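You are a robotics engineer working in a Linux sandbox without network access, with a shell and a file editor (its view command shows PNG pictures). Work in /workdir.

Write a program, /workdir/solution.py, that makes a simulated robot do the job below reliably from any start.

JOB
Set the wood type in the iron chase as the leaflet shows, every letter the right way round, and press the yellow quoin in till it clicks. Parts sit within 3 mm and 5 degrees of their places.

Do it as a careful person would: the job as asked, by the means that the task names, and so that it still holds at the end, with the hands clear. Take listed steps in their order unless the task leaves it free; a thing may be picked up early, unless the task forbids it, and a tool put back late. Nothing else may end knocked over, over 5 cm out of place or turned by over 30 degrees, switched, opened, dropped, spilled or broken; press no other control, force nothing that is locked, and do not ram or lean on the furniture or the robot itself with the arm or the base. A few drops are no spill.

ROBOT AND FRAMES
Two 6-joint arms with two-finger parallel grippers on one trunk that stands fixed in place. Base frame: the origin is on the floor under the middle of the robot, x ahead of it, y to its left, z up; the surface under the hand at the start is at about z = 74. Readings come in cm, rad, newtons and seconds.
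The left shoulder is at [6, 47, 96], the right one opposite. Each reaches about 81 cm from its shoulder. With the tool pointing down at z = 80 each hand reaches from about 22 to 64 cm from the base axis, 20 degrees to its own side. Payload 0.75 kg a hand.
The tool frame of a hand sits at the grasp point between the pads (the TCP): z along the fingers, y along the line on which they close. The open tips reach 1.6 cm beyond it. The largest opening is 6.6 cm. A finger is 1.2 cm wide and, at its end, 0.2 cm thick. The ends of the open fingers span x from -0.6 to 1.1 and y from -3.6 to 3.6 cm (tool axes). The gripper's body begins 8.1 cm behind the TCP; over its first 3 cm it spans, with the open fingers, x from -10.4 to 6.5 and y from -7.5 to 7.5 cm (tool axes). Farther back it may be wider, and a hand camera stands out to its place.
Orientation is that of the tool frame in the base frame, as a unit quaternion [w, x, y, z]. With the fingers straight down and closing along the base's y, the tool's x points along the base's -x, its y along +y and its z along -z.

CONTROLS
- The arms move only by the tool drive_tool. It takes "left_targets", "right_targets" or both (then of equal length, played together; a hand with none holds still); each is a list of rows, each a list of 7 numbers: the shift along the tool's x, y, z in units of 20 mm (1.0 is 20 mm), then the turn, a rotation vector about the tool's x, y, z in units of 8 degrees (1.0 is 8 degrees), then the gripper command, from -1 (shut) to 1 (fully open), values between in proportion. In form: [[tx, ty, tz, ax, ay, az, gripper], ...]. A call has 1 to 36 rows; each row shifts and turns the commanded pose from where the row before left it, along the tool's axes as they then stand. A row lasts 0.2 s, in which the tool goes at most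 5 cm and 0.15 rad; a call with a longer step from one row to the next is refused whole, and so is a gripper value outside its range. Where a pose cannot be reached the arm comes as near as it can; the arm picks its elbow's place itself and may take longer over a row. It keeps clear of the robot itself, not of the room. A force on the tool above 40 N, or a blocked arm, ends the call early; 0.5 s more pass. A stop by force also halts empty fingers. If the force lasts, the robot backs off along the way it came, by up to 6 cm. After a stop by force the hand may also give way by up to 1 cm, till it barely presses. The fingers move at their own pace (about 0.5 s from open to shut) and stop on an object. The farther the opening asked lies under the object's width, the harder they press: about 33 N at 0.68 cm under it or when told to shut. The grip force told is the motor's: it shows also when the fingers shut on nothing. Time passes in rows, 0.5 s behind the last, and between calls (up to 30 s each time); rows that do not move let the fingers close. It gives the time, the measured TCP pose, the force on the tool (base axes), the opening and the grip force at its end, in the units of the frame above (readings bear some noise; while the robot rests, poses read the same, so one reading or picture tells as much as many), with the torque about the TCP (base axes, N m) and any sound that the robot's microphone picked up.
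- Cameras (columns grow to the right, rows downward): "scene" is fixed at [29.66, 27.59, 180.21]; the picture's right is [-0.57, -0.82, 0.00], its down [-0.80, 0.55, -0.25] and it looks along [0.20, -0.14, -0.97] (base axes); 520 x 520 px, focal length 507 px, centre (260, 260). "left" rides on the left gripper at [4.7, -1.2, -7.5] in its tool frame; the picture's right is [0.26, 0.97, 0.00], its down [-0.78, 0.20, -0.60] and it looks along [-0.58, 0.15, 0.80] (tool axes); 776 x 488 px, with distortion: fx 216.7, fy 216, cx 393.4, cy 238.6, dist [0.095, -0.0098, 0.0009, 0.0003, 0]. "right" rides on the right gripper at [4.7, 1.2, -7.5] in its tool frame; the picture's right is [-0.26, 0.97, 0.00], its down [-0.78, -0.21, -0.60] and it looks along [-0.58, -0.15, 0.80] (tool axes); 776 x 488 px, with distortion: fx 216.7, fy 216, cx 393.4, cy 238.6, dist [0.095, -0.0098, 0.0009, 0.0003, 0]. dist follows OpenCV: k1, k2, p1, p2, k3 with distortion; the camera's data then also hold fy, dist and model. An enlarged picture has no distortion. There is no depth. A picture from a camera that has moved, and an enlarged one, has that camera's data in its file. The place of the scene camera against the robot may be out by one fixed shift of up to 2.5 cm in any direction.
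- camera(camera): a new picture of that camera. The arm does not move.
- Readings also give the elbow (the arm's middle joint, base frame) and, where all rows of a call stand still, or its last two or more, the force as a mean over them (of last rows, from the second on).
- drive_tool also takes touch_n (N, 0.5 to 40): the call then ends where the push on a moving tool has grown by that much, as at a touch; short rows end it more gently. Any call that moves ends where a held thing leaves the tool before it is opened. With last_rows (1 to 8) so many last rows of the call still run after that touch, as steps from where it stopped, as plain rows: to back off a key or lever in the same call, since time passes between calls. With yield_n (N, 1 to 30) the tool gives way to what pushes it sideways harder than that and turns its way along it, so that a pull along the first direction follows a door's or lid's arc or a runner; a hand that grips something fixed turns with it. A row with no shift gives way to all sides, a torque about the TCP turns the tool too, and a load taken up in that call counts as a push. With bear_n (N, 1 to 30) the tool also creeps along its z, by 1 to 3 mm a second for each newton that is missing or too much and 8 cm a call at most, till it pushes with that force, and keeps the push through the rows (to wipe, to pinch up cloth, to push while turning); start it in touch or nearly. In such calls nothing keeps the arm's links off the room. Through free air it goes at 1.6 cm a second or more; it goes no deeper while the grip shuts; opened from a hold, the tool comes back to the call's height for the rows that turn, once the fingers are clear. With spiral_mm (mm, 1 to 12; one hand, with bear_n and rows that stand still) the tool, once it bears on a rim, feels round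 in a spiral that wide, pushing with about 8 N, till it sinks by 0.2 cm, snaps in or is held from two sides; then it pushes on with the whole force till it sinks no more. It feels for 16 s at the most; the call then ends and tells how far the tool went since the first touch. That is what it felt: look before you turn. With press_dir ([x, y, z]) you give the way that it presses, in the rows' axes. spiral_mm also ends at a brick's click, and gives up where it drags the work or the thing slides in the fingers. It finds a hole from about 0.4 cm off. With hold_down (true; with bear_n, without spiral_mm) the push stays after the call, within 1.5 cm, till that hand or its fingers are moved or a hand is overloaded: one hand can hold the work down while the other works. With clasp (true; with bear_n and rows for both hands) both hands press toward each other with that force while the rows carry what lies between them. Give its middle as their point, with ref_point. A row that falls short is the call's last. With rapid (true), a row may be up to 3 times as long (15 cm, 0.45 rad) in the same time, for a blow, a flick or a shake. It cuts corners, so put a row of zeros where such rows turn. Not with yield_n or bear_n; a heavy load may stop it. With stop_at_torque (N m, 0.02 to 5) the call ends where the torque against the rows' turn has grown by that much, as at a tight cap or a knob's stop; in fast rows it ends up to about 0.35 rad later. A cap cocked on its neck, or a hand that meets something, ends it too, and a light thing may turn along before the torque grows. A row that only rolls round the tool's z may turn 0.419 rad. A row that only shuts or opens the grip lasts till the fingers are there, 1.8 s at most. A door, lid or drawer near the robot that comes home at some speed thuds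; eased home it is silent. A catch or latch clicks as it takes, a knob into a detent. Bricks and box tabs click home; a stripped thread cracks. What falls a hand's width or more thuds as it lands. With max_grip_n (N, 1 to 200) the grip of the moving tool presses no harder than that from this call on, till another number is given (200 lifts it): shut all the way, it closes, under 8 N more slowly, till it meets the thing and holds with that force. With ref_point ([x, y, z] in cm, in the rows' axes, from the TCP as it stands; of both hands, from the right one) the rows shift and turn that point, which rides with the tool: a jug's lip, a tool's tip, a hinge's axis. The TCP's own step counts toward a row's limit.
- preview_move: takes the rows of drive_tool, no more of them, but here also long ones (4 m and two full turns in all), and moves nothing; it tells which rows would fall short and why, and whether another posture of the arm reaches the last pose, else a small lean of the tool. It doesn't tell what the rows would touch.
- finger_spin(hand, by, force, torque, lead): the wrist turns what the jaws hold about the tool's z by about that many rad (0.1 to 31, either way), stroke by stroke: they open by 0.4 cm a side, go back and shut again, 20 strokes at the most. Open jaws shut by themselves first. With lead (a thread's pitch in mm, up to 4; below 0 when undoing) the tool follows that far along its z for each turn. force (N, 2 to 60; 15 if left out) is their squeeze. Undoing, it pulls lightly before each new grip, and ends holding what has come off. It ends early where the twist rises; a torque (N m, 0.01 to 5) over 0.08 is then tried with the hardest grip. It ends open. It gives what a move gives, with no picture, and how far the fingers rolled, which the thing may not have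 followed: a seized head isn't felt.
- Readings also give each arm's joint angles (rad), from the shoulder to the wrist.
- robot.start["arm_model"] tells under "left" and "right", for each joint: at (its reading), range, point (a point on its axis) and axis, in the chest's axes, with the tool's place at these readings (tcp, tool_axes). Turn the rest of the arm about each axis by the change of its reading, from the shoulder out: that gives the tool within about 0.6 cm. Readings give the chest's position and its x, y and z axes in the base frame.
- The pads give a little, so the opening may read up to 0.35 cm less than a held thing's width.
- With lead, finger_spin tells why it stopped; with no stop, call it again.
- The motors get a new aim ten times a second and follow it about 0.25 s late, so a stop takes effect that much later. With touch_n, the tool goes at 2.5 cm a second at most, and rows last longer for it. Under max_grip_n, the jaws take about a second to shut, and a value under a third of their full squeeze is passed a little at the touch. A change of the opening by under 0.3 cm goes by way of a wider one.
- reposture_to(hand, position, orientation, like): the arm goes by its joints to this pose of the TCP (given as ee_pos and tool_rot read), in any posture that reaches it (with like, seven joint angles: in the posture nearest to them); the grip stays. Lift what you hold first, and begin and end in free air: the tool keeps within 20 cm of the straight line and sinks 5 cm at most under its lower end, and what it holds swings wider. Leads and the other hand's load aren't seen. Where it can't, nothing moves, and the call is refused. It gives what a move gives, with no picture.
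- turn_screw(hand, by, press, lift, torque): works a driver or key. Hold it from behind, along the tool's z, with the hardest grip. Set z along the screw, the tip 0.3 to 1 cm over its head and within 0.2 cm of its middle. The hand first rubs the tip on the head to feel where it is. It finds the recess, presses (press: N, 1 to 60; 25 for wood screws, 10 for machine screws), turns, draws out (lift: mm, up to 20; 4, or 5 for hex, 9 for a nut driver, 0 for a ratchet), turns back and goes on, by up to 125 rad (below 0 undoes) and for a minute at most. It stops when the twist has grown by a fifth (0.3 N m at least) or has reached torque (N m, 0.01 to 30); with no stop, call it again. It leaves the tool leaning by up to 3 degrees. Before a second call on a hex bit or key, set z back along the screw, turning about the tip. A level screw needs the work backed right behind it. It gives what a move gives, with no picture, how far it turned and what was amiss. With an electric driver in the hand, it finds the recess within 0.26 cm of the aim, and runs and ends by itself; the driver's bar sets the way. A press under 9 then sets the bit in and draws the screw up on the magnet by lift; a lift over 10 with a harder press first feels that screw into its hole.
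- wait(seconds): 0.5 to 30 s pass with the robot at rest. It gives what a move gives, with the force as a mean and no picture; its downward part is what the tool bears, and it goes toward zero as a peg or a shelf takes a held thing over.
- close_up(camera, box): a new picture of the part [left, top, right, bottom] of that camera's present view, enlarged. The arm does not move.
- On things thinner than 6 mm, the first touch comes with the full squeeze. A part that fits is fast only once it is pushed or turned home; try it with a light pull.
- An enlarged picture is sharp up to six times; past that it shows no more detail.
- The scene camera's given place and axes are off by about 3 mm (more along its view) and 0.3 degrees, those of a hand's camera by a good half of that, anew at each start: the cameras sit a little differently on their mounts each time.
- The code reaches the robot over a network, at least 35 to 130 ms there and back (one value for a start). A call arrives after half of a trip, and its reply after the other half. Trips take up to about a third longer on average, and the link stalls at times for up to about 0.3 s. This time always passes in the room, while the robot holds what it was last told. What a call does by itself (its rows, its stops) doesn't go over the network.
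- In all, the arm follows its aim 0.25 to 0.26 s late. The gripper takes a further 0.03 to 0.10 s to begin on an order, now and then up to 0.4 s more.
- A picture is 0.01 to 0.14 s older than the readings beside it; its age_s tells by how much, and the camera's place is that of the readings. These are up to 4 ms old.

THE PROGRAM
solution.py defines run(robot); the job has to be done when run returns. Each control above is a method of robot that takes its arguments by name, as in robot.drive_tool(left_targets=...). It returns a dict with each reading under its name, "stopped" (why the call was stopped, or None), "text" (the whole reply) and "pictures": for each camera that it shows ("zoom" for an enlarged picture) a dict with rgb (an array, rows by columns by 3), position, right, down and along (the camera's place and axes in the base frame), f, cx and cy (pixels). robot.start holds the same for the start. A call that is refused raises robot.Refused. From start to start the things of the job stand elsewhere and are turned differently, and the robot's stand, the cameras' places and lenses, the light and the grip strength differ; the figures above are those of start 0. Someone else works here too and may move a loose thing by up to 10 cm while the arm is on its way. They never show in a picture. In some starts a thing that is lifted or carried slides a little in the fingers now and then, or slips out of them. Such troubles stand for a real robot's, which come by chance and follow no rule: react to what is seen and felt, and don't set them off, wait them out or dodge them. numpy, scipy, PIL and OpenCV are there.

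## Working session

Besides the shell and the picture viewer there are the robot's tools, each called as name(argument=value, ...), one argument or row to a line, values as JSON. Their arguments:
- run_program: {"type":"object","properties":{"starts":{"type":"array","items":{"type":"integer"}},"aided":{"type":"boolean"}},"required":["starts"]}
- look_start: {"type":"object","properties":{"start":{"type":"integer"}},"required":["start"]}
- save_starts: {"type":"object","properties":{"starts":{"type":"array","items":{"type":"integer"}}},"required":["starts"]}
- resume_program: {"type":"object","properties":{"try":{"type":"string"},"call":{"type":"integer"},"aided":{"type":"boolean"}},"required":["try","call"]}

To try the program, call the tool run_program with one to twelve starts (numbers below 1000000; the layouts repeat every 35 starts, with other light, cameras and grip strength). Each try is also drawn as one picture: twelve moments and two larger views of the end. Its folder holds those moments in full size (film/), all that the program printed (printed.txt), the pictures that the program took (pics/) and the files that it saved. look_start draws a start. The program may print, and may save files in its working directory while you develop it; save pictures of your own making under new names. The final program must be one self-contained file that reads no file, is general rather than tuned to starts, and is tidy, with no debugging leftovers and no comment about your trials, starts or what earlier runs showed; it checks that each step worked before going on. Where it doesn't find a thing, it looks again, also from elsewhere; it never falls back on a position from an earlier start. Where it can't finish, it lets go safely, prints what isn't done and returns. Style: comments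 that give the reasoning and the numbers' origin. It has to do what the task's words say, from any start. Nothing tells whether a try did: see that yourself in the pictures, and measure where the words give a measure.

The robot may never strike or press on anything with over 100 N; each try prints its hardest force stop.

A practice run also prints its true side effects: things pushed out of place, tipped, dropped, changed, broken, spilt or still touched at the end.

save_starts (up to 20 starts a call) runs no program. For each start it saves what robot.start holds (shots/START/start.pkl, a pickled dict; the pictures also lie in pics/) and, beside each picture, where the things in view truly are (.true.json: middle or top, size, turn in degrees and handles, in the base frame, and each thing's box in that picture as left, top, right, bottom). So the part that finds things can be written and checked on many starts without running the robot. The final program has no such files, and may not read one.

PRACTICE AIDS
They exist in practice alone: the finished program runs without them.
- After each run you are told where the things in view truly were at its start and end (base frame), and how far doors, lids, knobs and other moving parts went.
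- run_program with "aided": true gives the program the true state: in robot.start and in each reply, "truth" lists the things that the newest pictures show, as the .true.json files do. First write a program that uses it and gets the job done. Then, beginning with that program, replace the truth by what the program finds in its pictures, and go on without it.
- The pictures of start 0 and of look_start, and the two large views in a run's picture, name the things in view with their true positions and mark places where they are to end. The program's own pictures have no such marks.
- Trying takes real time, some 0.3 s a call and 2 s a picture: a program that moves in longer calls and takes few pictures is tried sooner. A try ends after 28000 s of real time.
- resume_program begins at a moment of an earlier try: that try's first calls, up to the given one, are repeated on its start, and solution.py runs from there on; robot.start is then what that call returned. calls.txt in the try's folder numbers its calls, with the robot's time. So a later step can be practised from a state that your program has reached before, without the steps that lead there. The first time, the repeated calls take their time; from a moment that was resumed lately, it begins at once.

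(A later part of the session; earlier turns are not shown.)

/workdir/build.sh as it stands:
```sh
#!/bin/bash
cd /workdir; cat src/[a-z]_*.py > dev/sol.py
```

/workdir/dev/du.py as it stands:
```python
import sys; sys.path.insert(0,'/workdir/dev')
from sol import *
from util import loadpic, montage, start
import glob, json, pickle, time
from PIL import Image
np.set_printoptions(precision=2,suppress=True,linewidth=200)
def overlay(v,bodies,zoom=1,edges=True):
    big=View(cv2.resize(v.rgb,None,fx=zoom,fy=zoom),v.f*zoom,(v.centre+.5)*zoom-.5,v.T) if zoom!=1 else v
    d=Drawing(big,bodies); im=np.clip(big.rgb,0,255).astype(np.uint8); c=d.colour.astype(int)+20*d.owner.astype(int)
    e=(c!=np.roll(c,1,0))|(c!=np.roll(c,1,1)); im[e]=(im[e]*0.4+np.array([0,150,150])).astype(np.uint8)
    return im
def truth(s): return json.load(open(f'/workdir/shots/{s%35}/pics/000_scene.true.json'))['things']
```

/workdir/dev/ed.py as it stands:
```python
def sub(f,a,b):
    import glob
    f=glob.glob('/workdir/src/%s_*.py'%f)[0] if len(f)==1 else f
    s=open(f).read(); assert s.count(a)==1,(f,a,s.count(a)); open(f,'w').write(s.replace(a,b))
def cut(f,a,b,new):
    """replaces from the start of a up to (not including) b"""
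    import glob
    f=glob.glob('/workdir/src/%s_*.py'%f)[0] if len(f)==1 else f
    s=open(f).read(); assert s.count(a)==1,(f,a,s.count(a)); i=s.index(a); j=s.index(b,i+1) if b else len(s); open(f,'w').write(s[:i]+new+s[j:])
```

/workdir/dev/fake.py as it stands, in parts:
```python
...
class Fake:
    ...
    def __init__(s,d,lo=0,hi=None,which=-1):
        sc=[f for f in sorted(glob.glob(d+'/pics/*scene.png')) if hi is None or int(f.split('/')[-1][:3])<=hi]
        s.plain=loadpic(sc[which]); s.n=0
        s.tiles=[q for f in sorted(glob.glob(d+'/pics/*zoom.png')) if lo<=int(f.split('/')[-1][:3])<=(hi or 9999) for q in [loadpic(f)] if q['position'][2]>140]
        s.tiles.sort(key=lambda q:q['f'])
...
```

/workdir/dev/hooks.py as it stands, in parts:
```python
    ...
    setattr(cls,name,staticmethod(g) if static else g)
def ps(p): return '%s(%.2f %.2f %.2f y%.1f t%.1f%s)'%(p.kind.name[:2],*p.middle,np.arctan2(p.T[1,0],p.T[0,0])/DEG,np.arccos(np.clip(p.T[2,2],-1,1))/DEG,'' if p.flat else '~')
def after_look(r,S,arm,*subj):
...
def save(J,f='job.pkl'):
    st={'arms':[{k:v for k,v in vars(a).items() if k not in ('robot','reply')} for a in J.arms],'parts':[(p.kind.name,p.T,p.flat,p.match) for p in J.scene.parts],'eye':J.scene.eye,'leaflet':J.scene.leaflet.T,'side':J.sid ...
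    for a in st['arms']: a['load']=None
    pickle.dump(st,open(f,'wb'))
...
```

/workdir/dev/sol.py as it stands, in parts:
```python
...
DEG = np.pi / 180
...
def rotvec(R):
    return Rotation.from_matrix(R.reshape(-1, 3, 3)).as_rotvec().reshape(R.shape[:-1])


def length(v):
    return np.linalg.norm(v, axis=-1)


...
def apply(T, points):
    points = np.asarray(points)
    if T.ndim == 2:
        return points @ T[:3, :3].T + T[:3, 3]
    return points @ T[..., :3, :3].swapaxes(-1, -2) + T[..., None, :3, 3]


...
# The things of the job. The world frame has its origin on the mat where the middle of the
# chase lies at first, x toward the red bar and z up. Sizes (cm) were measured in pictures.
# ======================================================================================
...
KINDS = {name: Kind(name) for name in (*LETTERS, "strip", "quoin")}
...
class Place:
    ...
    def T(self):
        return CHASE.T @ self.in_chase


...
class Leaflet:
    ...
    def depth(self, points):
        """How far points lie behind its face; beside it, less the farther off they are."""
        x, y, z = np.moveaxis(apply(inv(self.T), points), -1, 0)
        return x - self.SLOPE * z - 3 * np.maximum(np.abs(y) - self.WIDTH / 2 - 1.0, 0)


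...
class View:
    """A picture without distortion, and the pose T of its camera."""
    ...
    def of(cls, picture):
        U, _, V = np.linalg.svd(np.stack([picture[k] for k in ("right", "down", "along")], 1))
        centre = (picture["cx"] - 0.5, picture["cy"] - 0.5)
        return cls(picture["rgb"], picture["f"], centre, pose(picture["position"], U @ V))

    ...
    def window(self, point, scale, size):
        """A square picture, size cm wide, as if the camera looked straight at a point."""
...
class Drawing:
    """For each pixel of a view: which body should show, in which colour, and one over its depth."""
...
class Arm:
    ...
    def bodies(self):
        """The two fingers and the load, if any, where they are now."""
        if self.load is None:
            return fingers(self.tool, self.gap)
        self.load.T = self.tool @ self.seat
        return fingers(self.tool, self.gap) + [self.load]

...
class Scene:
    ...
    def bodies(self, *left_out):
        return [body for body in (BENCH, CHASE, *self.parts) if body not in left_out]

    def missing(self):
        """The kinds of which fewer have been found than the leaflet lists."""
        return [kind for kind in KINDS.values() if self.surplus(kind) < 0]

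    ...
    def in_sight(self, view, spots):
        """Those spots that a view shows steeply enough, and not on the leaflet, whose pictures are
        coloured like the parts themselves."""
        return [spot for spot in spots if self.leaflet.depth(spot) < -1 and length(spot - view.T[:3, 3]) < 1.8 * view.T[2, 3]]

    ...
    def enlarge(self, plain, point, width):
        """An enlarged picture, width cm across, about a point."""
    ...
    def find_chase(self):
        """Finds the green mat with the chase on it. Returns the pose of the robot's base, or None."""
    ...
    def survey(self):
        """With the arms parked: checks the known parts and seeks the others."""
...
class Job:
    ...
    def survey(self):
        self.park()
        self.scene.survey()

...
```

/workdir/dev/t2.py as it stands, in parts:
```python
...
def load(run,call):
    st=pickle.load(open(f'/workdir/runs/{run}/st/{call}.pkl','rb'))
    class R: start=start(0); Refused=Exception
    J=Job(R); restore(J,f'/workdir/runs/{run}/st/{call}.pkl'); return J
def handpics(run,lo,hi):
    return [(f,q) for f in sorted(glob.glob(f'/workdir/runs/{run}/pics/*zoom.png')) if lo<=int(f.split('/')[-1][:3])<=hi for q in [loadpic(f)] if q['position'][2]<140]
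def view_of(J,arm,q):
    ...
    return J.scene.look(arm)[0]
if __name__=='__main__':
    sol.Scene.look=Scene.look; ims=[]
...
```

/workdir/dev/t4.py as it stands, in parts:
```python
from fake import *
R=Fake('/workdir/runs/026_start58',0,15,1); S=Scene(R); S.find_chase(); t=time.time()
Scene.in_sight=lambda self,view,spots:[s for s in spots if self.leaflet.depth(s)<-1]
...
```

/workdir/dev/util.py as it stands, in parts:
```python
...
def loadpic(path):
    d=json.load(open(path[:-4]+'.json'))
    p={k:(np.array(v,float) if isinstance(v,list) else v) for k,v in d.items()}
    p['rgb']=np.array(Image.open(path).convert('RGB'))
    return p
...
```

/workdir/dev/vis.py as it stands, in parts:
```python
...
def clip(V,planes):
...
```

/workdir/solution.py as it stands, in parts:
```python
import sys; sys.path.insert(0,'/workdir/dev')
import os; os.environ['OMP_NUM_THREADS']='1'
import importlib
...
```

```bash
cd /workdir/dev; ls; python3 - <<'E'
import json
for c in ('scene','left'):
    t=json.load(open(f'/workdir/shots/58/pics/000_{c}.true.json'))
    print(t.keys()); 
    for x in t['things'][:2]+t['things'][-5:]: print(x)
    print(len(t['things']))
E
ls ../runs | head -80 | tr '\n' ' '
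```

```text
__pycache__
a1.py
a2.py
a3.py
a4.py
b1.py
b2.py
bases.pkl
cfg.json
collect.py
du.py
e1.py
e2.py
e3.py
e4.py
e5.py
ed.py
fake.py
g1.py
g2.py
g3.py
g4.py
glyph_raw.pkl
hooks.py
hv.pkl
hv2.pkl
lg
lib.py
m1.py
m2.py
m3.py
names.py
p1.py
parts.pkl
prev.pkl
shapes.pkl
sol.py
static.pkl
static2.pkl
static3.pkl
t1.py
t2.py
t3.py
t4.py
t5.py
t6.py
t7.py
t8.py
t9.py
tau.pkl
util.py
v1.py
v2.py
v3.py
v4.py
v5.py
vis.py
which
x1.py
x2.py
x3.py
y1.py
dict_keys(['time_s', 'things'])
{'name': 'letter m block', 'centre': [52.1, -18.5, 76.1], 'size': [4.4, 3.4, 2.3], 'yaw': 135.0, 'tilt': 0, 'foot_top_z': [74.9, 77.2], 'box': [302, 306, 337, 338]}
{'name': 'letter e block', 'centre': [61.2, -16.9, 75.6], 'size': [2.7, 3.4, 2.3], 'yaw': 131.0, 'tilt': 15, 'foot_top_z': [74.0, 77.3], 'box': [356, 296, 382, 322]}
{'name': 'spacing strip', 'centre': [31.5, -26.0, 75.5], 'size': [16.4, 1.7, 1.2], 'yaw': -90.0, 'tilt': 0, 'foot_top_z': [74.9, 76.1], 'box': [183, 337, 209, 432]}
{'name': 'letter b block', 'centre': [36.6, 12.7, 76.1], 'size': [2.9, 3.4, 2.3], 'yaw': 69.0, 'tilt': 0, 'foot_top_z': [74.9, 77.2], 'box': [188, 219, 209, 237]}
{'name': 'letter r block', 'centre': [35.8, -15.4, 76.1], 'size': [3.0, 3.4, 2.3], 'yaw': -92.0, 'tilt': 0, 'foot_top_z': [74.9, 77.2], 'box': [202, 311, 226, 336]}
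{'name': 'letter i block', 'centre': [47.4, 22.2, 76.1], 'size': [1.6, 3.4, 2.3], 'yaw': -3.0, 'tilt': 0, 'foot_top_z': [74.9, 77.2], 'box': [239, 191, 248, 208]}
{'name': 'letter g block', 'centre': [60.2, 14.8, 75.8], 'size': [3.1, 3.4, 2.3], 'yaw': 85.0, 'tilt': 28, 'foot_top_z': [73.9, 77.7], 'box': [299, 201, 320, 221]}
16
dict_keys(['time_s', 'things'])
{'name': 'letter m block', 'centre': [52.1, -18.5, 76.1], 'size': [4.4, 3.4, 2.3], 'yaw': 135.0, 'tilt': 0, 'foot_top_z': [74.9, 77.2]}
{'name': 'letter e block', 'centre': [61.2, -16.9, 75.6], 'size': [2.7, 3.4, 2.3], 'yaw': 131.0, 'tilt': 15, 'foot_top_z': [74.0, 77.3]}
{'name': 'spacing strip', 'centre': [31.5, -26.0, 75.5], 'size': [16.4, 1.7, 1.2], 'yaw': -90.0, 'tilt': 0, 'foot_top_z': [74.9, 76.1], 'box': [41, 20, 220, 91]}
{'name': 'letter b block', 'centre': [36.6, 12.7, 76.1], 'size': [2.9, 3.4, 2.3], 'yaw': 69.0, 'tilt': 0, 'foot_top_z': [74.9, 77.2], 'box': [400, 160, 424, 186]}
{'name': 'letter r block', 'centre': [35.8, -15.4, 76.1], 'size': [3.0, 3.4, 2.3], 'yaw': -92.0, 'tilt': 0, 'foot_top_z': [74.9, 77.2], 'box': [224, 106, 256, 140]}
{'name': 'letter i block', 'centre': [47.4, 22.2, 76.1], 'size': [1.6, 3.4, 2.3], 'yaw': -3.0, 'tilt': 0, 'foot_top_z': [74.9, 77.2], 'box': [430, 223, 447, 236]}
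{'name': 'letter g block', 'centre': [60.2, 14.8, 75.8], 'size': [3.1, 3.4, 2.3], 'yaw': 85.0, 'tilt': 28, 'foot_top_z': [73.9, 77.7], 'box': [384, 257, 401, 271]}
16
002_start1 004_start0 005_start0 006_start0 006_start26 006_start29 007_start0 008_start0 008_start15 008_start20 008_start24 008_start26 008_start29 008_start4 008_start5 009_start24 009_start5 010_start5 011_start26 011_start5 012_start0 012_start4 012_start7 013_start14 014_start14 015_start14 016_start14 017_start14 018_start14 019_start14 020_start14 021_start14 022_start14 023_start14 024_start26 024_start33 025_start26 025_start35 025_start36 025_start39 025_start45 025_start55 026_start26 026_start36 026_start37 026_start43 026_start50 026_start52 026_start55 026_start58 031_start103 031_start104 031_start110 031_start114 031_start119 031_start134 031_start151 031_start58 
```

```bash
cd /workdir/dev; for d in ../runs/008*; do echo $d $(ls $d/pics/*.png | wc -l); done; cat > sv.py <<'E'
"""offline survey against truth"""
import os; os.environ['OMP_NUM_THREADS']='1'
from du import *
import sol
cv2.setNumThreads(1)
def ps(p): return '%s(%.2f %.2f %.2f y%.1f t%.1f%s)'%(p.kind.name[:2],*p.middle,np.arctan2(p.T[1,0],p.T[0,0])/DEG,np.arccos(np.clip(p.T[2,2],-1,1))/DEG,'' if p.flat else '~')
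class Fake:
    def __init__(s,d,lo=0,hi=None,which=-1):
        sc=[f for f in sorted(glob.glob(d+'/pics/*scene.png')) if hi is None or int(f.split('/')[-1][:3])<=hi]
        s.plain=loadpic(sc[which]); s.n=0
        s.tiles=[q for f in sorted(glob.glob(d+'/pics/*zoom.png')) if lo<=int(f.split('/')[-1][:3])<=(hi or 9999) for q in [loadpic(f)] if length(np.subtract(q['position'],s.plain['position']))<1]
        s.tiles.sort(key=lambda q:q['f']); s.views=[View.of(q) for q in [s.plain]+s.tiles]
    def camera(s,camera): return {'pictures':{'scene':s.plain}}
    def close_up(s,camera,box):
        s.n+=1; k=520/(box[2]-box[0]); P=dict(s.plain); P['f']=s.plain['f']*k; P['cx']=(s.plain['cx']-box[0])*k; P['cy']=(s.plain['cy']-box[1])*k
        v=View.of(P); out=None
        for u in s.views:
            r=u.f/v.f; M=np.float32([[r,0,u.centre[0]-r*v.centre[0]],[0,r,u.centre[1]-r*v.centre[1]]])
            src=u.rgb if r<1.5 else cv2.GaussianBlur(u.rgb,(0,0),0.3*r)
            im=cv2.warpAffine(src,M,(520,520),flags=cv2.INTER_CUBIC|cv2.WARP_INVERSE_MAP,borderMode=cv2.BORDER_REPLICATE)
            ok=cv2.warpAffine(np.ones(src.shape[:2],np.float32),M,(520,520),flags=cv2.INTER_LINEAR|cv2.WARP_INVERSE_MAP)>0.99
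            out=im if out is None else np.where(ok[...,None],im,out)
        P['rgb']=np.uint8(np.clip(out,0,255)); return {'pictures':{'zoom':P}}
def name(n): return 'strip' if 'strip' in n else '*' if 'star' in n else 'quoin' if 'quoin' in n else n.split()[1].upper() if 'letter' in n else n
def truths(s):
    out=[]
    for c in ('scene','left','right'):
        for t in json.load(open(f'/workdir/shots/{s}/pics/000_{c}.true.json'))['things']:
            if name(t['name']) in KINDS and not any(t['centre']==o['centre'] for o in out): out.append(t)
    return out
def judge(S,base,s):
    tr=truths(s); P=np.array([apply(base,np.array(t['centre'])) for t in tr]); 
    for r in (4,2,1):
        d=[(p.middle-x)[:2] for p in S.parts for t,x in zip(tr,P) if name(t['name'])==p.kind.name and length((p.middle-x)[:2])<r]
        if d: P[:,:2]+=np.median(d,0)
    msgs=[]; used=set(); good=0
    for t,x in zip(tr,P):
        near=[p for p in S.parts if length((p.middle-x)[:2])<2]
        n=name(t['name']); tag='%s@(%.1f %.1f t%d)'%(n[:2],*x[:2],t['tilt'])
        if not near: msgs.append('MISS '+tag); continue
        p=min(near,key=lambda p:length((p.middle-x)[:2])); used.add(p)
        tilt=np.arccos(np.clip(p.T[2,2],-1,1))/DEG; yaw=np.arctan2(p.T[1,0],p.T[0,0])/DEG-t['yaw']-90-rotvec(base[:3,:3])[2]/DEG; per=360/p.kind.fold
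        if n=='strip': tilt=min(tilt,180-tilt)
        bad=p.kind.name!=n or abs(tilt-t['tilt'])>25 or (t['tilt']<45 and abs((yaw+per/2)%per-per/2)>20) or length((p.middle-x)[:2])>1.0
        if bad: msgs.append('WRONG '+tag+' '+ps(p)+' %.2f/%.2f'%(p.match,p.purity))
        else: good+=1
    msgs+=['other '+ps(p)+' %.2f/%.2f'%(p.match,p.purity) for p in S.parts if p not in used and (p.kind.name not in ('T','H','quoin') or p.match<.7 or p.T[2,2]<.7)]
    return good,len(tr),msgs
def one(d):
    s=int(d.split('start')[1]); R=Fake(d); S=Scene(R); t=time.process_time(); base=S.find_chase()
    if base is None: return d+' no chase'
    S.survey(); g,n,m=judge(S,base,s)
    return '%s %d/%d found %d cpu %.0f pics %d low %.2f missing %s'%(d[-12:],g,n,len(S.parts),time.process_time()-t,R.n,min(p.match for p in S.parts),[k.name for k in S.missing()])+''.join('\n     '+x for x in m)
if __name__=='__main__':
    from multiprocessing import Pool
    ds=[d for a in sys.argv[1:] for d in sorted(glob.glob('/workdir/runs/'+a+'*'))]
    with Pool(2) as p:
        for r in p.imap(one,ds): print(r,flush=True)
E
python3 - <<'E'
from ed import *
sub('g','''        return [spot for spot in spots if self.leaflet.depth(spot) < -1 and length(spot - view.T[:3, 3]) < 1.8 * view.T[2, 3]]''',
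'''        far = np.inf if view.T is self.eye else 1.8 * view.T[2, 3]
        return [spot for spot in spots if self.leaflet.depth(spot) < -1 and length(spot - view.T[:3, 3]) < far]''')
E
cd ..; ./build.sh; cd dev; time python3 sv.py 031 008
```

```text
../runs/008_start0 37
../runs/008_start15 51
../runs/008_start20 43
../runs/008_start24 50
../runs/008_start26 45
../runs/008_start29 51
../runs/008_start4 24
../runs/008_start5 53
031_start103 14/16 found 16 cpu 12 pics 10 low 0.83 missing ['B', 'strip', 'quoin']
     MISS st@(-16.4 21.5 t0)
     MISS B@(-15.3 40.0 t0)
031_start104 16/16 found 19 cpu 17 pics 12 low 0.72 missing []
031_start110 16/16 found 19 cpu 9 pics 12 low 0.83 missing []
031_start114 13/16 found 17 cpu 18 pics 11 low 0.72 missing ['Y', 'quoin']
     WRONG Y@(0.6 19.9 t0) N(0.68 20.17 1.30 y56.5 t180.0) 0.99/0.62
     MISS N@(-11.6 -19.1 t0)
     MISS st@(-16.3 -21.7 t0)
     other st(-16.68 -0.08 0.85 y-173.3 t90.0) 0.82/0.64
031_start119 12/16 found 14 cpu 12 pics 9 low 0.84 missing ['E', 'R', 'strip', 'quoin']
     MISS E@(-15.0 -29.7 t0)
     MISS R@(-10.2 -15.8 t0)
     MISS st@(-16.4 -18.0 t0)
     MISS R@(-8.3 -34.1 t17)
031_start134 16/16 found 19 cpu 8 pics 10 low 0.84 missing []
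031_start151 16/16 found 19 cpu 14 pics 11 low 0.86 missing []
/031_start58 15/16 found 19 cpu 11 pics 11 low 0.78 missing []
     WRONG D@(-13.2 39.7 t0) D(-13.12 39.88 0.10 y117.7 t0.0) 0.82/0.92
     other T(-6.35 37.31 0.40 y89.5 t180.0) 0.88/0.75
s/008_start0 16/16 found 19 cpu 8 pics 13 low 0.81 missing []
/008_start15 16/16 found 19 cpu 10 pics 11 low 0.74 missing []
/008_start20 16/16 found 19 cpu 9 pics 11 low 0.80 missing []
/008_start24 16/16 found 19 cpu 10 pics 11 low 0.75 missing []
/008_start26 16/16 found 19 cpu 10 pics 11 low 0.74 missing []
/008_start29 16/16 found 19 cpu 9 pics 11 low 0.75 missing []
s/008_start4 16/16 found 19 cpu 8 pics 12 low 0.80 missing []
s/008_start5 16/16 found 19 cpu 7 pics 12 low 0.77 missing []
real	1m35.423s
user	2m59.264s
sys	0m1.287s
```

```bash
cd /workdir; python3 - <<'E'
import glob,numpy as np
from PIL import Image
ims=[np.array(Image.open(sorted(glob.glob(f'runs/031_start{s}/pics/*scene.png'))[-1]).convert('RGB')) for s in (103,114,119)]
Image.fromarray(np.hstack(ims)).save('/tmp/v.png')
E
```

```text
(no output)
```

View /tmp/v.png

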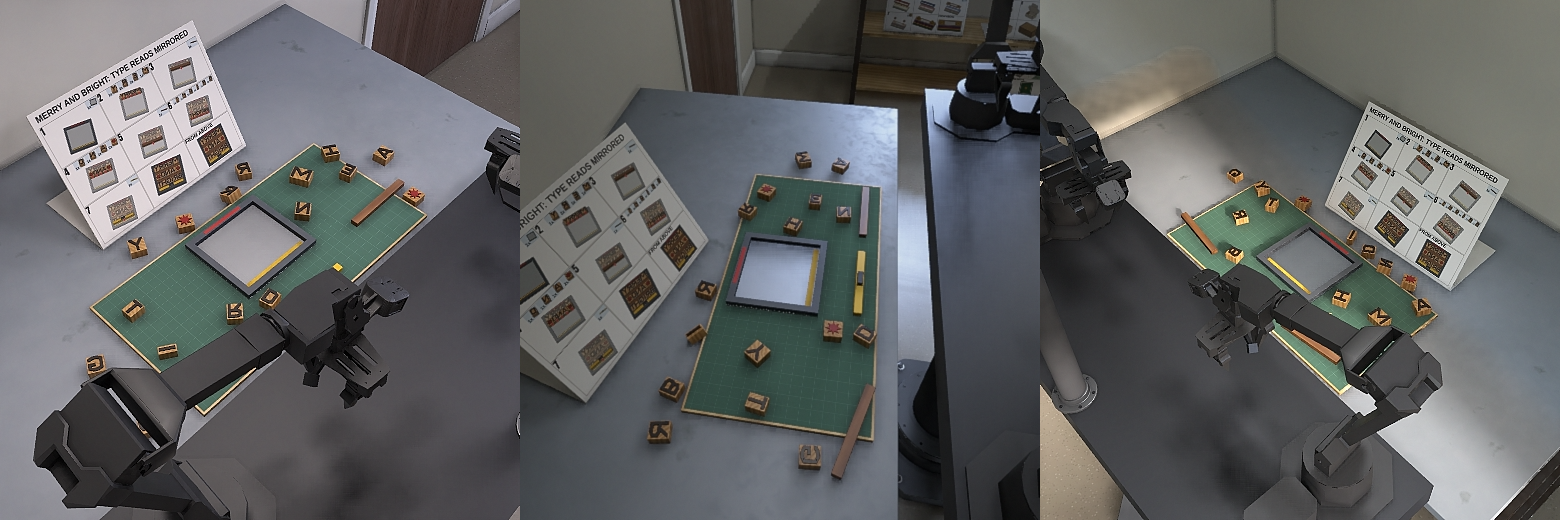

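```bash
cd /workdir/dev; cat > t4.py <<'E'
from sv import *
def stats(d):
    s=int(d.split('start')[1]); R=Fake(d); S=Scene(R); base=S.find_chase(); S.survey(); out=[]
    plain=View.of(R.plain); plain.T=S.eye
    ink=[];top=[];side=[]; line=''
    for p in S.parts:
        v=S.enlarge(plain,p.middle,28).window(p.middle,18,24 if p.kind.long else 12)
        dr=Drawing(v,S.bodies()); k=dr.bodies.index(p); er=lambda m:cv2.erode(np.uint8(m),np.ones((3,3),np.uint8))>0
        tint=(v.hue-HUES[dr.colour]); bare=np.isin(dr.colour,(TABLE,MAT,IRON,BED)); u=np.median(tint[bare],0)
        h=v.hue-u; body=er((dr.owner==k)&(dr.colour==p.kind.colour)); i=er((dr.owner==k)&(dr.colour==INK))
        if p.kind.long: line+=' %s r%.2f y%.2f'%(p.kind.name[:2],*np.median(h[body],0)[:2])
        elif i.sum()>20 and p.T[2,2]>.7:
            ink.append(np.r_[np.median(h[i][:,:2].sum(1)),5*np.median(h[i][:,2])]); top.append(np.r_[np.percentile(h[body][:,:2].sum(1),(10,50)),5*np.percentile(h[body][:,2],(10,50,90))])
    ink,top=np.array(ink),np.array(top)
    return '%s ink warm %.2f-%.2f L %.1f-%.1f | wood warm10 %.2f warm50 %.2f-%.2f L10 %.1f L50 %.1f-%.1f L90-ink %.2f-%.2f|%s'%(d[-9:],ink[:,0].min(),ink[:,0].max(),ink[:,1].min(),ink[:,1].max(),top[:,0].min(),top[:,1].min(),top[:,1].max(),top[:,2].min(),top[:,3].min(),top[:,3].max(),(top[:,4]-ink[:,1]).min(),(top[:,4]-ink[:,1]).max(),line)
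from multiprocessing import Pool
with Pool(2) as p:
    for r in p.imap(stats,sorted(glob.glob('/workdir/runs/031*')+glob.glob('/workdir/runs/008*'))): print(r,flush=True)
E
python3 t4.py
```

```text
08_start0 ink warm 0.09-0.26 L 3.8-4.9 | wood warm10 0.40 warm50 0.45-0.79 L10 3.8 L50 4.2-5.1 L90-ink 0.22-0.93| st r0.19 y0.33 st r0.19 y0.31 qu r0.09 y0.78
8_start15 ink warm 0.03-0.23 L 3.8-4.7 | wood warm10 0.44 warm50 0.51-0.81 L10 3.2 L50 3.8-4.9 L90-ink 0.29-0.96| st r0.28 y0.19 st r0.18 y0.33 qu r0.11 y0.86
8_start20 ink warm 0.11-0.25 L 3.8-4.5 | wood warm10 0.49 warm50 0.55-0.75 L10 3.9 L50 4.4-4.9 L90-ink 0.52-0.96| st r0.20 y0.32 st r0.17 y0.30 qu r0.09 y0.76
8_start24 ink warm 0.01-0.23 L 3.8-4.6 | wood warm10 0.29 warm50 0.57-0.80 L10 3.5 L50 3.9-4.8 L90-ink 0.55-1.19| st r0.20 y0.28 st r0.19 y0.30 qu r0.11 y0.99
8_start26 ink warm 0.16-0.28 L 3.8-4.1 | wood warm10 0.54 warm50 0.71-0.83 L10 4.1 L50 4.7-5.0 L90-ink 0.85-1.22| st r0.26 y0.41 st r0.23 y0.38 qu r0.12 y1.10
8_start29 ink warm 0.13-0.26 L 3.9-4.2 | wood warm10 0.56 warm50 0.70-0.84 L10 4.3 L50 4.6-5.0 L90-ink 0.78-1.13| st r0.27 y0.41 st r0.29 y0.41 qu r0.08 y1.10
08_start4 ink warm -0.01-0.23 L 4.0-4.6 | wood warm10 0.38 warm50 0.50-0.73 L10 4.1 L50 4.5-4.9 L90-ink 0.40-0.98| st r0.30 y0.25 st r0.34 y0.35 qu r0.09 y0.95
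08_start5 ink warm 0.01-0.22 L 3.8-4.7 | wood warm10 0.34 warm50 0.47-0.77 L10 3.6 L50 4.0-4.9 L90-ink 0.34-1.08| st r0.27 y0.42 st r0.29 y0.23 qu r0.11 y0.83
_start103 ink warm 0.11-0.26 L 3.9-4.3 | wood warm10 0.08 warm50 0.62-0.79 L10 3.7 L50 4.1-4.7 L90-ink 0.73-0.96| st r0.24 y0.39
_start104 ink warm 0.18-0.30 L 3.9-4.2 | wood warm10 0.45 warm50 0.67-0.81 L10 3.7 L50 4.0-4.5 L90-ink 0.62-0.91| st r0.21 y0.36 st r0.32 y0.27 qu r0.12 y1.23
_start110 ink warm 0.15-0.27 L 3.9-4.1 | wood warm10 0.03 warm50 0.65-0.84 L10 4.2 L50 4.6-5.1 L90-ink 0.79-1.28| st r0.26 y0.41 st r0.39 y0.43 qu r0.08 y1.13
_start114 ink warm -0.09-0.29 L 3.9-4.6 | wood warm10 0.35 warm50 0.49-0.84 L10 3.5 L50 3.9-4.8 L90-ink 0.23-0.82| st r0.26 y0.20 st r0.09 y0.70
_start119 ink warm 0.16-0.28 L 3.9-4.2 | wood warm10 -0.03 warm50 0.68-0.87 L10 4.2 L50 4.5-5.0 L90-ink 0.83-1.33| st r0.37 y0.45
_start134 ink warm 0.14-0.24 L 3.9-4.2 | wood warm10 0.51 warm50 0.62-0.72 L10 4.2 L50 4.5-4.9 L90-ink 0.73-0.91| st r0.26 y0.41 st r0.32 y0.35 qu r0.11 y1.27
_start151 ink warm 0.18-0.27 L 3.8-4.4 | wood warm10 0.47 warm50 0.68-0.87 L10 4.1 L50 4.4-5.1 L90-ink 0.19-1.28| st r0.25 y0.38 st r0.33 y0.37 qu r0.14 y1.12
1_start58 ink warm 0.20-0.26 L 3.9-4.1 | wood warm10 0.35 warm50 0.68-0.74 L10 4.1 L50 4.4-4.6 L90-ink 0.55-0.98| st r0.25 y0.33 st r0.31 y0.34 qu r0.12 y1.26
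```

```bash
cd /workdir; dev/lg 026_start26 | tail -42 | cut -c1-200; ls runs/026_start26/st; ls runs/026_start26/ov | tail -3
```

```text
 240 > take Y(2.82 21.27 1.00 y-137.4 t0.0) #127
 245 look 30 l ok 0.96/263 0.76/91 ch [ 0.01 -0.03 -0.06] corr 0.03 0.06 Y(2.81 21.21 1.00 y-137.3 t0.0) 0.91
 246 lower l lean 0 elbow 1.55 [-0.08 0.07 -0.01]
 250 look 31 l ok 0.98/220 0.60/48 ch [ 0.01 -0.03 -0.06] corr 0.01 0.03 Y(2.73 21.20 5.01 y-137.5 t1.0~) 0.92
 250 > put Y #133
 250 way True 4 [5.57 7.16 2.91] [6.02 6.41 1.65]
 256 look 32 l ok 0.86/181 0.75/296 ch [ 0.01 -0.04 0. ] corr 0.03 0.02 Y(5.69 7.14 4.50 y-0.4 t0.9~) 0.95
 256 way True 4 [5.56 7.15 2.91] [6.01 6.4 1.66]
 258 lower l lean 1 elbow 0.77 [-0.05 0.1 -0.02]
 260 slide [ 0. -1.3 -0. ] [5.48 6.3 2.93] miss [-0.08 -0.1 0.03] [ 0.02 0.06 -0.17]
 262 slide [ 0. -1. -0.] [5.86 6.41 1.95] miss [0.3 0.01 0.29] [-0.46 -0.46 -0.04]
 263 slide [ 0. -1. -1.] [5.72 6.37 1.66] miss [ 0.16 -0.04 0. ] [-0.36 -0.38 -0.02]
 264 slide [ 1. -0.5 -0. ] [5.94 6.39 1.61] miss [-0.07 -0.02 -0.04] [-0.07 -0.04 -0.12]
 268 look 33 l ok 0.87/221 0.88/248 ch [ 0.05 -0.09 0.08] corr 0.02 0.01 Y(5.99 6.48 1.30 y0.1 t0.0) 0.95
 268 > take st(-16.53 -21.54 0.57 y0.0 t0.0) #145
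 276 look 34 r ok 0.98/181 0.00/0 ch [ 0.05 -0.09 0.08] corr 0.08 0.05 st(-16.49 -21.55 0.58 y-0.0 t0.0) 0.99
 278 lower r lean 10 elbow 2.29 [ 0.08 -0.14 -0.11]
 281 look 35 r ok 0.95/128 0.00/0 ch [ 0.05 -0.09 0.08] corr 0.01 0.00 st(-16.35 -20.97 4.84 y0.3 t1.0~) 1.00
 281 > put strip #155
 281 way True 3 [1.49 0.41 2.05] [ 1.5 -0.19 1. ]
 285 look 36 r ok 0.92/97 0.93/362 ch [ 0.03 -0.05 0.02] corr 0.00 0.01 st(1.17 0.10 4.66 y-0.1 t5.8~) 0.96
 285 way True 3 [1.48 0.45 2.05] [ 1.48 -0.15 1. ]
 287 lower r lean 16 elbow 0.86 [ 0.01 0.01 -0.11]
 288 slide [ 0. -1. -0.] [ 1.44 -0.1 1.64] miss [-0.05 0.05 -0.41] [0.13 0.38 0.16]
 290 slide [ 0. -1. -0.] [ 1.07 -0.06 1.63] miss [-0.41 0.09 -0.42] [-0.19 0.7 0.38]
 292 slide [ 0. -0.7 -0. ] [ 1.21 -0.09 1.11] miss [-0.27 0.06 0.11] [0.65 0.32 0.14]
 296 look 37 r ok 0.89/93 0.96/371 ch [ 0.04 -0.03 0.04] corr 0.00 0.01 st(1.26 -0.14 0.88 y0.1 t0.0) 0.99
 296 > push ('st(1.26 -0.14 0.88 y0.1 t0.0)', (0.1011334643600287)) #166
 299 lower r lean 12 elbow 0.91 [0.13 0.12 0.14]
 301 slide [0. 0. 0.] [2.09 0.06 0.75] miss [-0.11 -0.09 -0.01] [-0.18 -0.02 0.3 ]
 302 slide [1.7 0. 0. ] [2.31 0.06 0.8 ] miss [ 0.11 -0.09 0.04] [-0.11 -0.23 -0.04]
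 303 slide [0. 0. 0.] [1.83 0.04 0.57] miss [-0.01 -0.11 -0.19] [-0.06 -0.16 -0.06]
 306 look 38 r ok 0.87/92 0.95/375 ch [ 0.11 -0.02 0.14] corr 0.00 0.01 st(3.07 -0.12 0.87 y-0.2 t0.0) 0.99
 306 > push ('st(3.07 -0.12 0.87 y-0.2 t0.0)', (-0.5526411172726691)) #175
 309 lower r lean 12 elbow 0.89 [ 0.06 -0.02 0.09]
 311 slide [0. 0. 0.] [2.51 0.36 1.04] miss [0.18 0.15 0.28] [ 0.37 -0.45 -0.48]
 312 slide [1.7 0. 0. ] [2.56 0.45 1.08] miss [0.22 0.24 0.31] [ 0.6 -0.73 -0.27]
 313 slide [0. 0. 0.] [2.01 0.16 0.58] miss [ 0.02 -0.05 -0.18] [ 0.07 -0.43 -0.11]
 315 look 39 r ok 0.93/75 0.94/379 ch [0.15 0.03 0.15] corr 0.00 0.01 st(3.36 -0.17 1.39 y-0.3 t4.9~) 0.81
 316 !! Stuck no grasp was found for strip #184
 327 survey 18 missing ['strip'] st:100/100 qu:88/86 Y:96/84 N:91/89 A:92/91 B:91/91 T:84/85 M:76/83 G:88/85 R:94/73 H:86/86 *:94/96 I:97/95 *:94/97 R
 327 FINAL M(-0.10 -0.11 -0.3) E(-0.00 -0.12 -0.5) R(-0.00 -0.02 -0.4) R(0.00 -0.01 -0.7) Y(-0.18 -0.00 0.1) st- *- A- N- D- *- st- B- R- I- G- H- T- 
109.pkl
127.pkl
145.pkl
166.pkl
175.pkl
184.pkl
35.pkl
53.pkl
72.pkl
90.pkl
037.jpg
038.jpg
039.jpg
```

```bash
cd /workdir; python3 -c "
from PIL import Image
import glob,numpy as np
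a=[Image.open('runs/026_start26/ov/%03d.jpg'%k) for k in (38,39)]
f=sorted(glob.glob('runs/026_start26/pics/18[0-4]*zoom.png'))[-1]; b=Image.open(f).convert('RGB'); print(f,b.size)
c=Image.open(sorted(glob.glob('runs/026_start26/pics/*zoom.png'))[-1]).convert('RGB')
W=Image.new('RGB',(b.width*2,b.height*2)); W.paste(a[0],(0,0)); W.paste(a[1],(b.width,0)); W.paste(b,(b.width,b.height)); W.save('/tmp/v.png')
"; ls runs/026_start26/pics | tail -30 | tr '\n' ' '
```

```text
runs/026_start26/pics/180_zoom.png (776, 487)
174_zoom.json 174_zoom.png 180_zoom.json 180_zoom.png 186_zoom.json 186_zoom.png 188_zoom.json 188_zoom.png 198_zoom.json 198_zoom.png 207_zoom.json 207_zoom.png 217_zoom.json 217_zoom.png 220_scene.json 220_scene.png 221_zoom.json 221_zoom.png 222_zoom.json 222_zoom.png 223_zoom.json 223_zoom.png 224_zoom.json 224_zoom.png 225_zoom.json 225_zoom.png 226_zoom.json 226_zoom.png 227_zoom.json 227_zoom.png 
```

View /tmp/v.png

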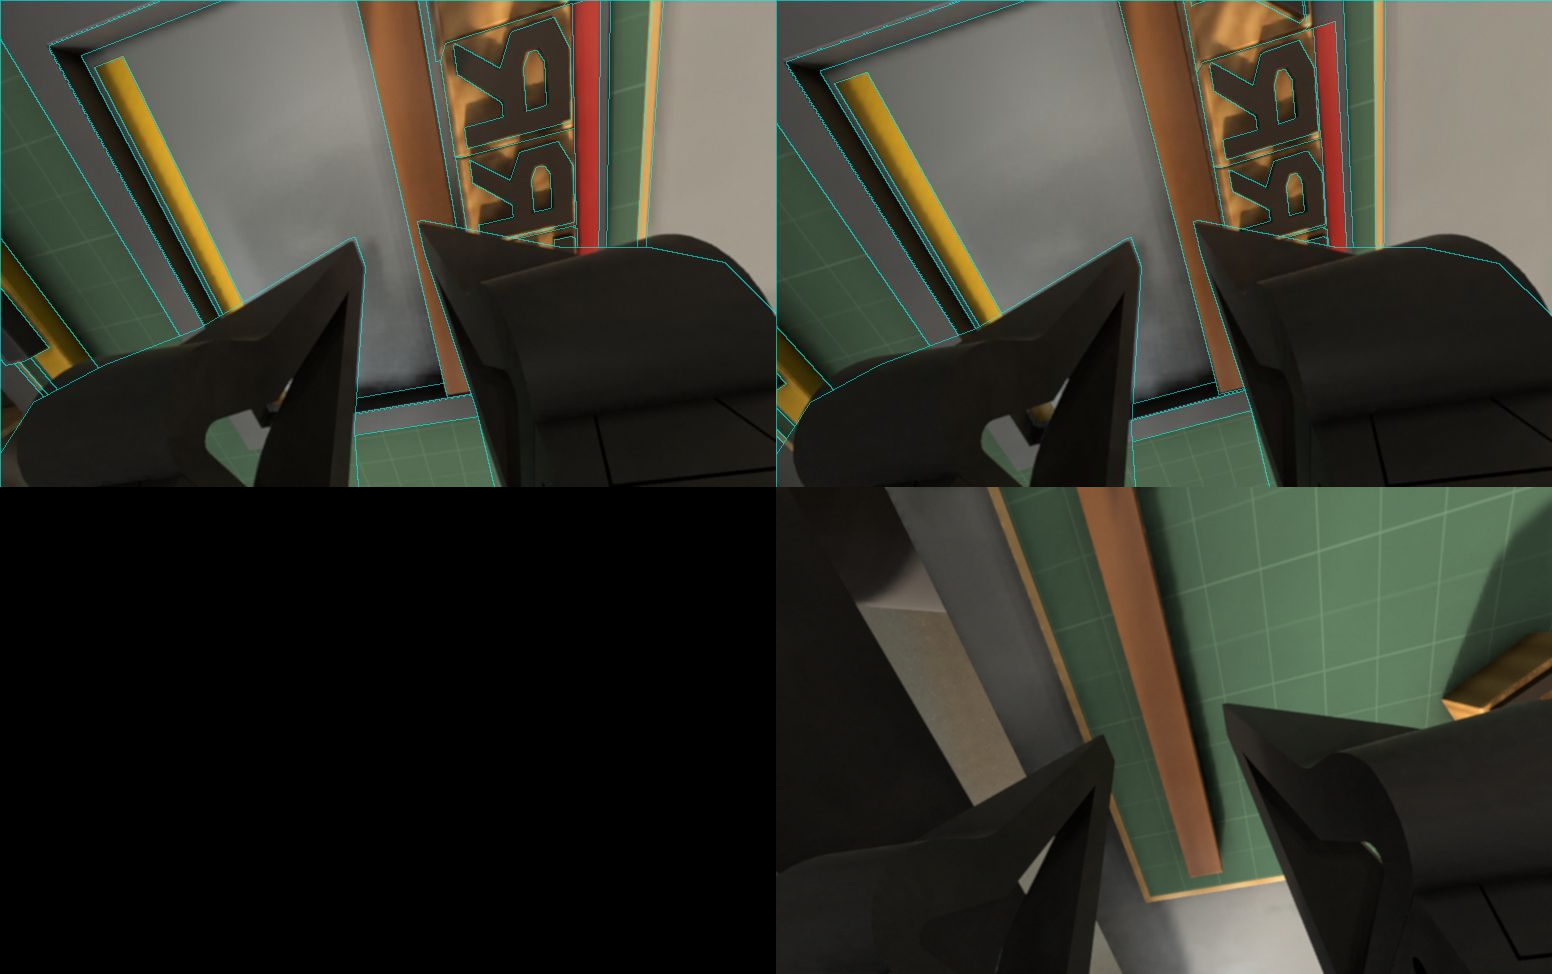

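```bash
cd /workdir; for s in 37 52; do dev/lg 026_start$s | grep -B34 -A8 "can't be put" | sed 's/ ch \[[^]]*\] corr [^ ]* [^ ]*//' | cut -c1-130; echo; done
```

```text
 699 look 87 l ok 0.94/108 0.93/338 G(-4.14 0.80 1.30 y0.2 t0.0) 0.96
 700 > take H(13.46 -19.42 0.60 y18.1 t18.5~) #432
 710 look 88 r ok 0.87/131 0.96/112 H(13.51 -19.43 0.70 y18.1 t19.2~) 0.93
 712 lower r lean 18 elbow 0.79 [0.13 0.05 0.02]
 716 look 89 r ok 0.79/106 0.96/164 H(13.48 -19.33 5.01 y18.0 t19.4~) 0.95
 716 > put H #442
 716 way True 1 [-13. -9. 1.12] [-13. -9. 1.12]
 724 look 90 r ok 0.97/209 0.99/143 H(-12.37 -9.05 4.99 y149.5 t1.7~) 0.94
 725 way True 1 [-13. -9. 1.12] [-13. -9. 1.12]
 727 lower r lean 37 elbow 1.04 [-0.03 0.04 0.14]
 730 look 91 r ok 0.96/199 0.99/113 H(-12.97 -9.00 1.00 y150.7 t0.0) 0.96
 730 > take H(-12.97 -9.00 1.00 y150.7 t0.0) #450
 739 look 92 l ok 0.96/157 0.96/136 H(-13.00 -9.03 1.00 y150.3 t0.0) 0.99
 741 lower l lean 20 elbow 1.08 [ 0.02 0.05 -0.1 ]
 744 look 93 l ok 0.97/149 0.93/101 H(-13.45 -8.69 3.91 y151.3 t0.8~) 0.98
 744 > put H #461
 745 way True 2 [-4.79 4.65 1.74] [-4.29 3.91 1.64]
 747 look 94 l ok 0.96/160 0.90/265 H(-4.73 4.79 5.37 y179.5 t8.3~) 0.85
 747 way True 2 [-4.64 4.64 1.75] [-4.14 3.89 1.65]
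 754 look 95 l ok 1.00/122 0.89/359 H(-4.72 4.62 4.75 y0.9 t2.7~) 0.96
 754 way True 2 [-4.79 4.39 1.74] [-4.29 3.89 1.64]
 761 look 96 l ok 0.97/152 0.96/289 H(-4.63 4.48 5.27 y179.4 t10.1~) 0.96
 761 way True 2 [-4.65 4.4 1.74] [-4.15 3.9 1.64]
 768 look 97 l ok 0.98/128 0.90/358 H(-4.81 4.53 4.92 y0.6 t2.7~) 0.96
 768 way True 2 [-4.81 4.39 1.74] [-4.31 3.89 1.64]
 775 look 98 l ok 0.97/147 0.97/283 H(-4.65 4.42 5.00 y179.8 t9.5~) 0.98
 775 way True 2 [-4.66 4.64 1.74] [-4.15 3.9 1.64]
 783 look 99 l ok 0.98/131 0.90/364 H(-4.79 4.91 4.93 y0.6 t2.5~) 0.95
 783 way True 2 [-4.82 4.39 1.74] [-4.32 3.89 1.64]
 790 look 100 l ok 0.98/150 0.97/286 H(-4.57 4.27 5.30 y179.7 t9.8~) 0.97
 790 way True 2 [-4.66 4.65 1.74] [-4.16 3.9 1.64]
 796 look 101 l ok 0.95/131 0.89/353 H(-4.69 4.96 4.82 y0.6 t2.2~) 0.95
 796 way True 2 [-4.82 4.39 1.73] [-4.32 3.89 1.64]
 802 look 102 l ok 0.98/147 0.95/288 H(-4.54 4.33 5.18 y179.5 t9.1~) 0.98
 802 !! Setback H can't be put down #487
 802 > recover #487
 803 > put_back #489
 806 look 103 l ok 0.97/154 0.96/120 H(-13.23 -9.35 5.02 y150.6 t1.1~) 0.98
 807 lower l lean 20 elbow 1.09 [-0.02 -0.03 0.09]
 809 look 104 l ok 0.96/148 0.96/117 H(-13.25 -9.02 1.00 y150.8 t0.0) 1.00
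 816 survey 19 missing [] st:99/89 st:97/88 qu:93/91 M:86/76 *:93/93 Y:88/81 R:84/84 H:82/74 N:76/93 R:85/74 G:88/84 A:84/82 D:90/
 817 > take H(-13.25 -9.02 1.00 y150.8 t0.0) #501
 821 look 105 l ok 0.82/174 0.87/328 H(-13.26 -9.01 1.00 y150.9 t0.0) 0.95

 609 > put D #356
 609 way True 2 [0.5 3.93 1.52] [1. 3.18 1.42]
 612 look 77 l ok 0.97/165 0.99/435 D(0.52 3.57 5.32 y-0.9 t2.3~) 0.95
 612 way True 2 [0.51 3.95 1.52] [1.01 3.2 1.42]
 614 lower l lean 29 elbow 1.39 [ 0.02 -0.01 0.09]
 616 slide [ 1. -1. 0.] [1.16 3.42 1.57] miss [0.15 0.23 0.15] [-0.25 -0.1 0.29]
 620 look 78 l ok 1.00/120 0.98/427 D(0.99 3.30 1.30 y-0.5 t0.0) 0.96
 621 > take *(-3.83 23.96 1.00 y38.2 t0.0) #365
 626 look 79 l ok 0.97/289 0.73/128 *(-3.78 23.94 1.00 y38.4 t0.0) 0.98
 629 lower l lean 0 elbow 1.80 [-0.14 0.04 0.05]
 633 look 80 l ok 0.96/287 0.75/97 *(-4.05 23.79 5.03 y38.3 t0.1~) 0.92
 633 > put * #372
 633 way True 4 [0.58 7.05 2.9 ] [1.03 6.3 1.42]
 636 look 81 l ok 0.91/174 0.98/323 *(0.65 7.06 4.59 y-0.2 t0.7~) 0.97
 636 way True 4 [0.57 7.05 2.9 ] [1.02 6.3 1.42]
 637 lower l lean 0 elbow 1.05 [-0.06 -0.09 0.08]
 639 slide [-0.01 -1.3 -0. ] [0.74 6.45 2.94] miss [0.17 0.15 0.04] [-0.19 -0.05 0.26]
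 642 slide [-0. -1. -0.] [1.04 6.42 2.38] miss [0.46 0.13 0.96] [-0.47 -0.73 0.39]
 645 slide [-0. -1. -1.] [0.9 6.38 2.16] miss [0.32 0.09 0.74] [-0.4 -0.48 0.4 ]
 648 look 82 l ok 0.91/185 0.98/326 *(0.94 6.47 4.62 y-0.2 t2.8~) 0.97
 648 way True 4 [0.58 7.03 2.9 ] [1.03 6.28 1.42]
 656 look 83 l ok 0.92/225 0.98/297 *(0.44 6.91 4.73 y179.6 t0.6~) 0.98
 656 way True 4 [0.6 7.29 2.9 ] [1.05 6.29 1.42]
 663 look 84 l ok 0.87/229 0.97/354 *(0.87 7.05 5.44 y-0.2 t1.3~) 0.94
 664 way True 4 [0.59 7.29 2.9 ] [1.04 6.29 1.42]
 671 look 85 l ok 0.92/226 0.98/299 *(0.22 7.28 4.46 y179.3 t0.5~) 0.98
 671 way True 4 [0.6 7.3 2.9] [1.05 6.3 1.42]
 679 look 86 l ok 0.87/218 0.98/347 *(0.91 7.13 5.25 y-0.2 t0.9~) 0.93
 679 way True 4 [0.59 7.04 2.9 ] [1.04 6.29 1.42]
 687 look 87 l ok 0.93/221 0.98/293 *(0.32 6.87 4.66 y179.2 t0.8~) 0.98
 687 way True 4 [0.6 7.3 2.9] [1.04 6.3 1.42]
 693 look 88 l ok 0.92/204 0.98/334 *(0.78 7.08 4.98 y-0.0 t0.9~) 0.91
 694 way True 4 [0.59 7.04 2.9 ] [1.04 6.29 1.42]
 701 look 89 l ok 0.93/228 0.98/301 *(0.58 6.95 4.74 y179.5 t0.8~) 0.98
 701 !! Setback * can't be put down #401
 701 > recover #401
 702 > put_back #403
 708 look 90 l ok 0.96/304 0.76/94 *(-3.52 23.57 5.46 y37.5 t2.9~) 0.91
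 711 lower l lean 0 elbow 1.80 [ 0.08 -0.01 0. ]
 713 look 91 l ok 0.94/273 0.80/112 *(-3.85 23.82 1.00 y37.2 t0.0) 0.97
 720 survey 19 missing [] st:99/98 qu:94/95 M:91/90 A:95/85 *:90/93 H:78/75 R:93/83 R:86/83 R:96/96 G:88/89 E:80/79 *:97/88 B:92/9
 720 > push ('D(0.81 3.40 1.30 y2.4 t0.0)', (0.7)) #419
 726 lower l lean 12 elbow 1.32 [-0.11 -0.02 -0.02]
```

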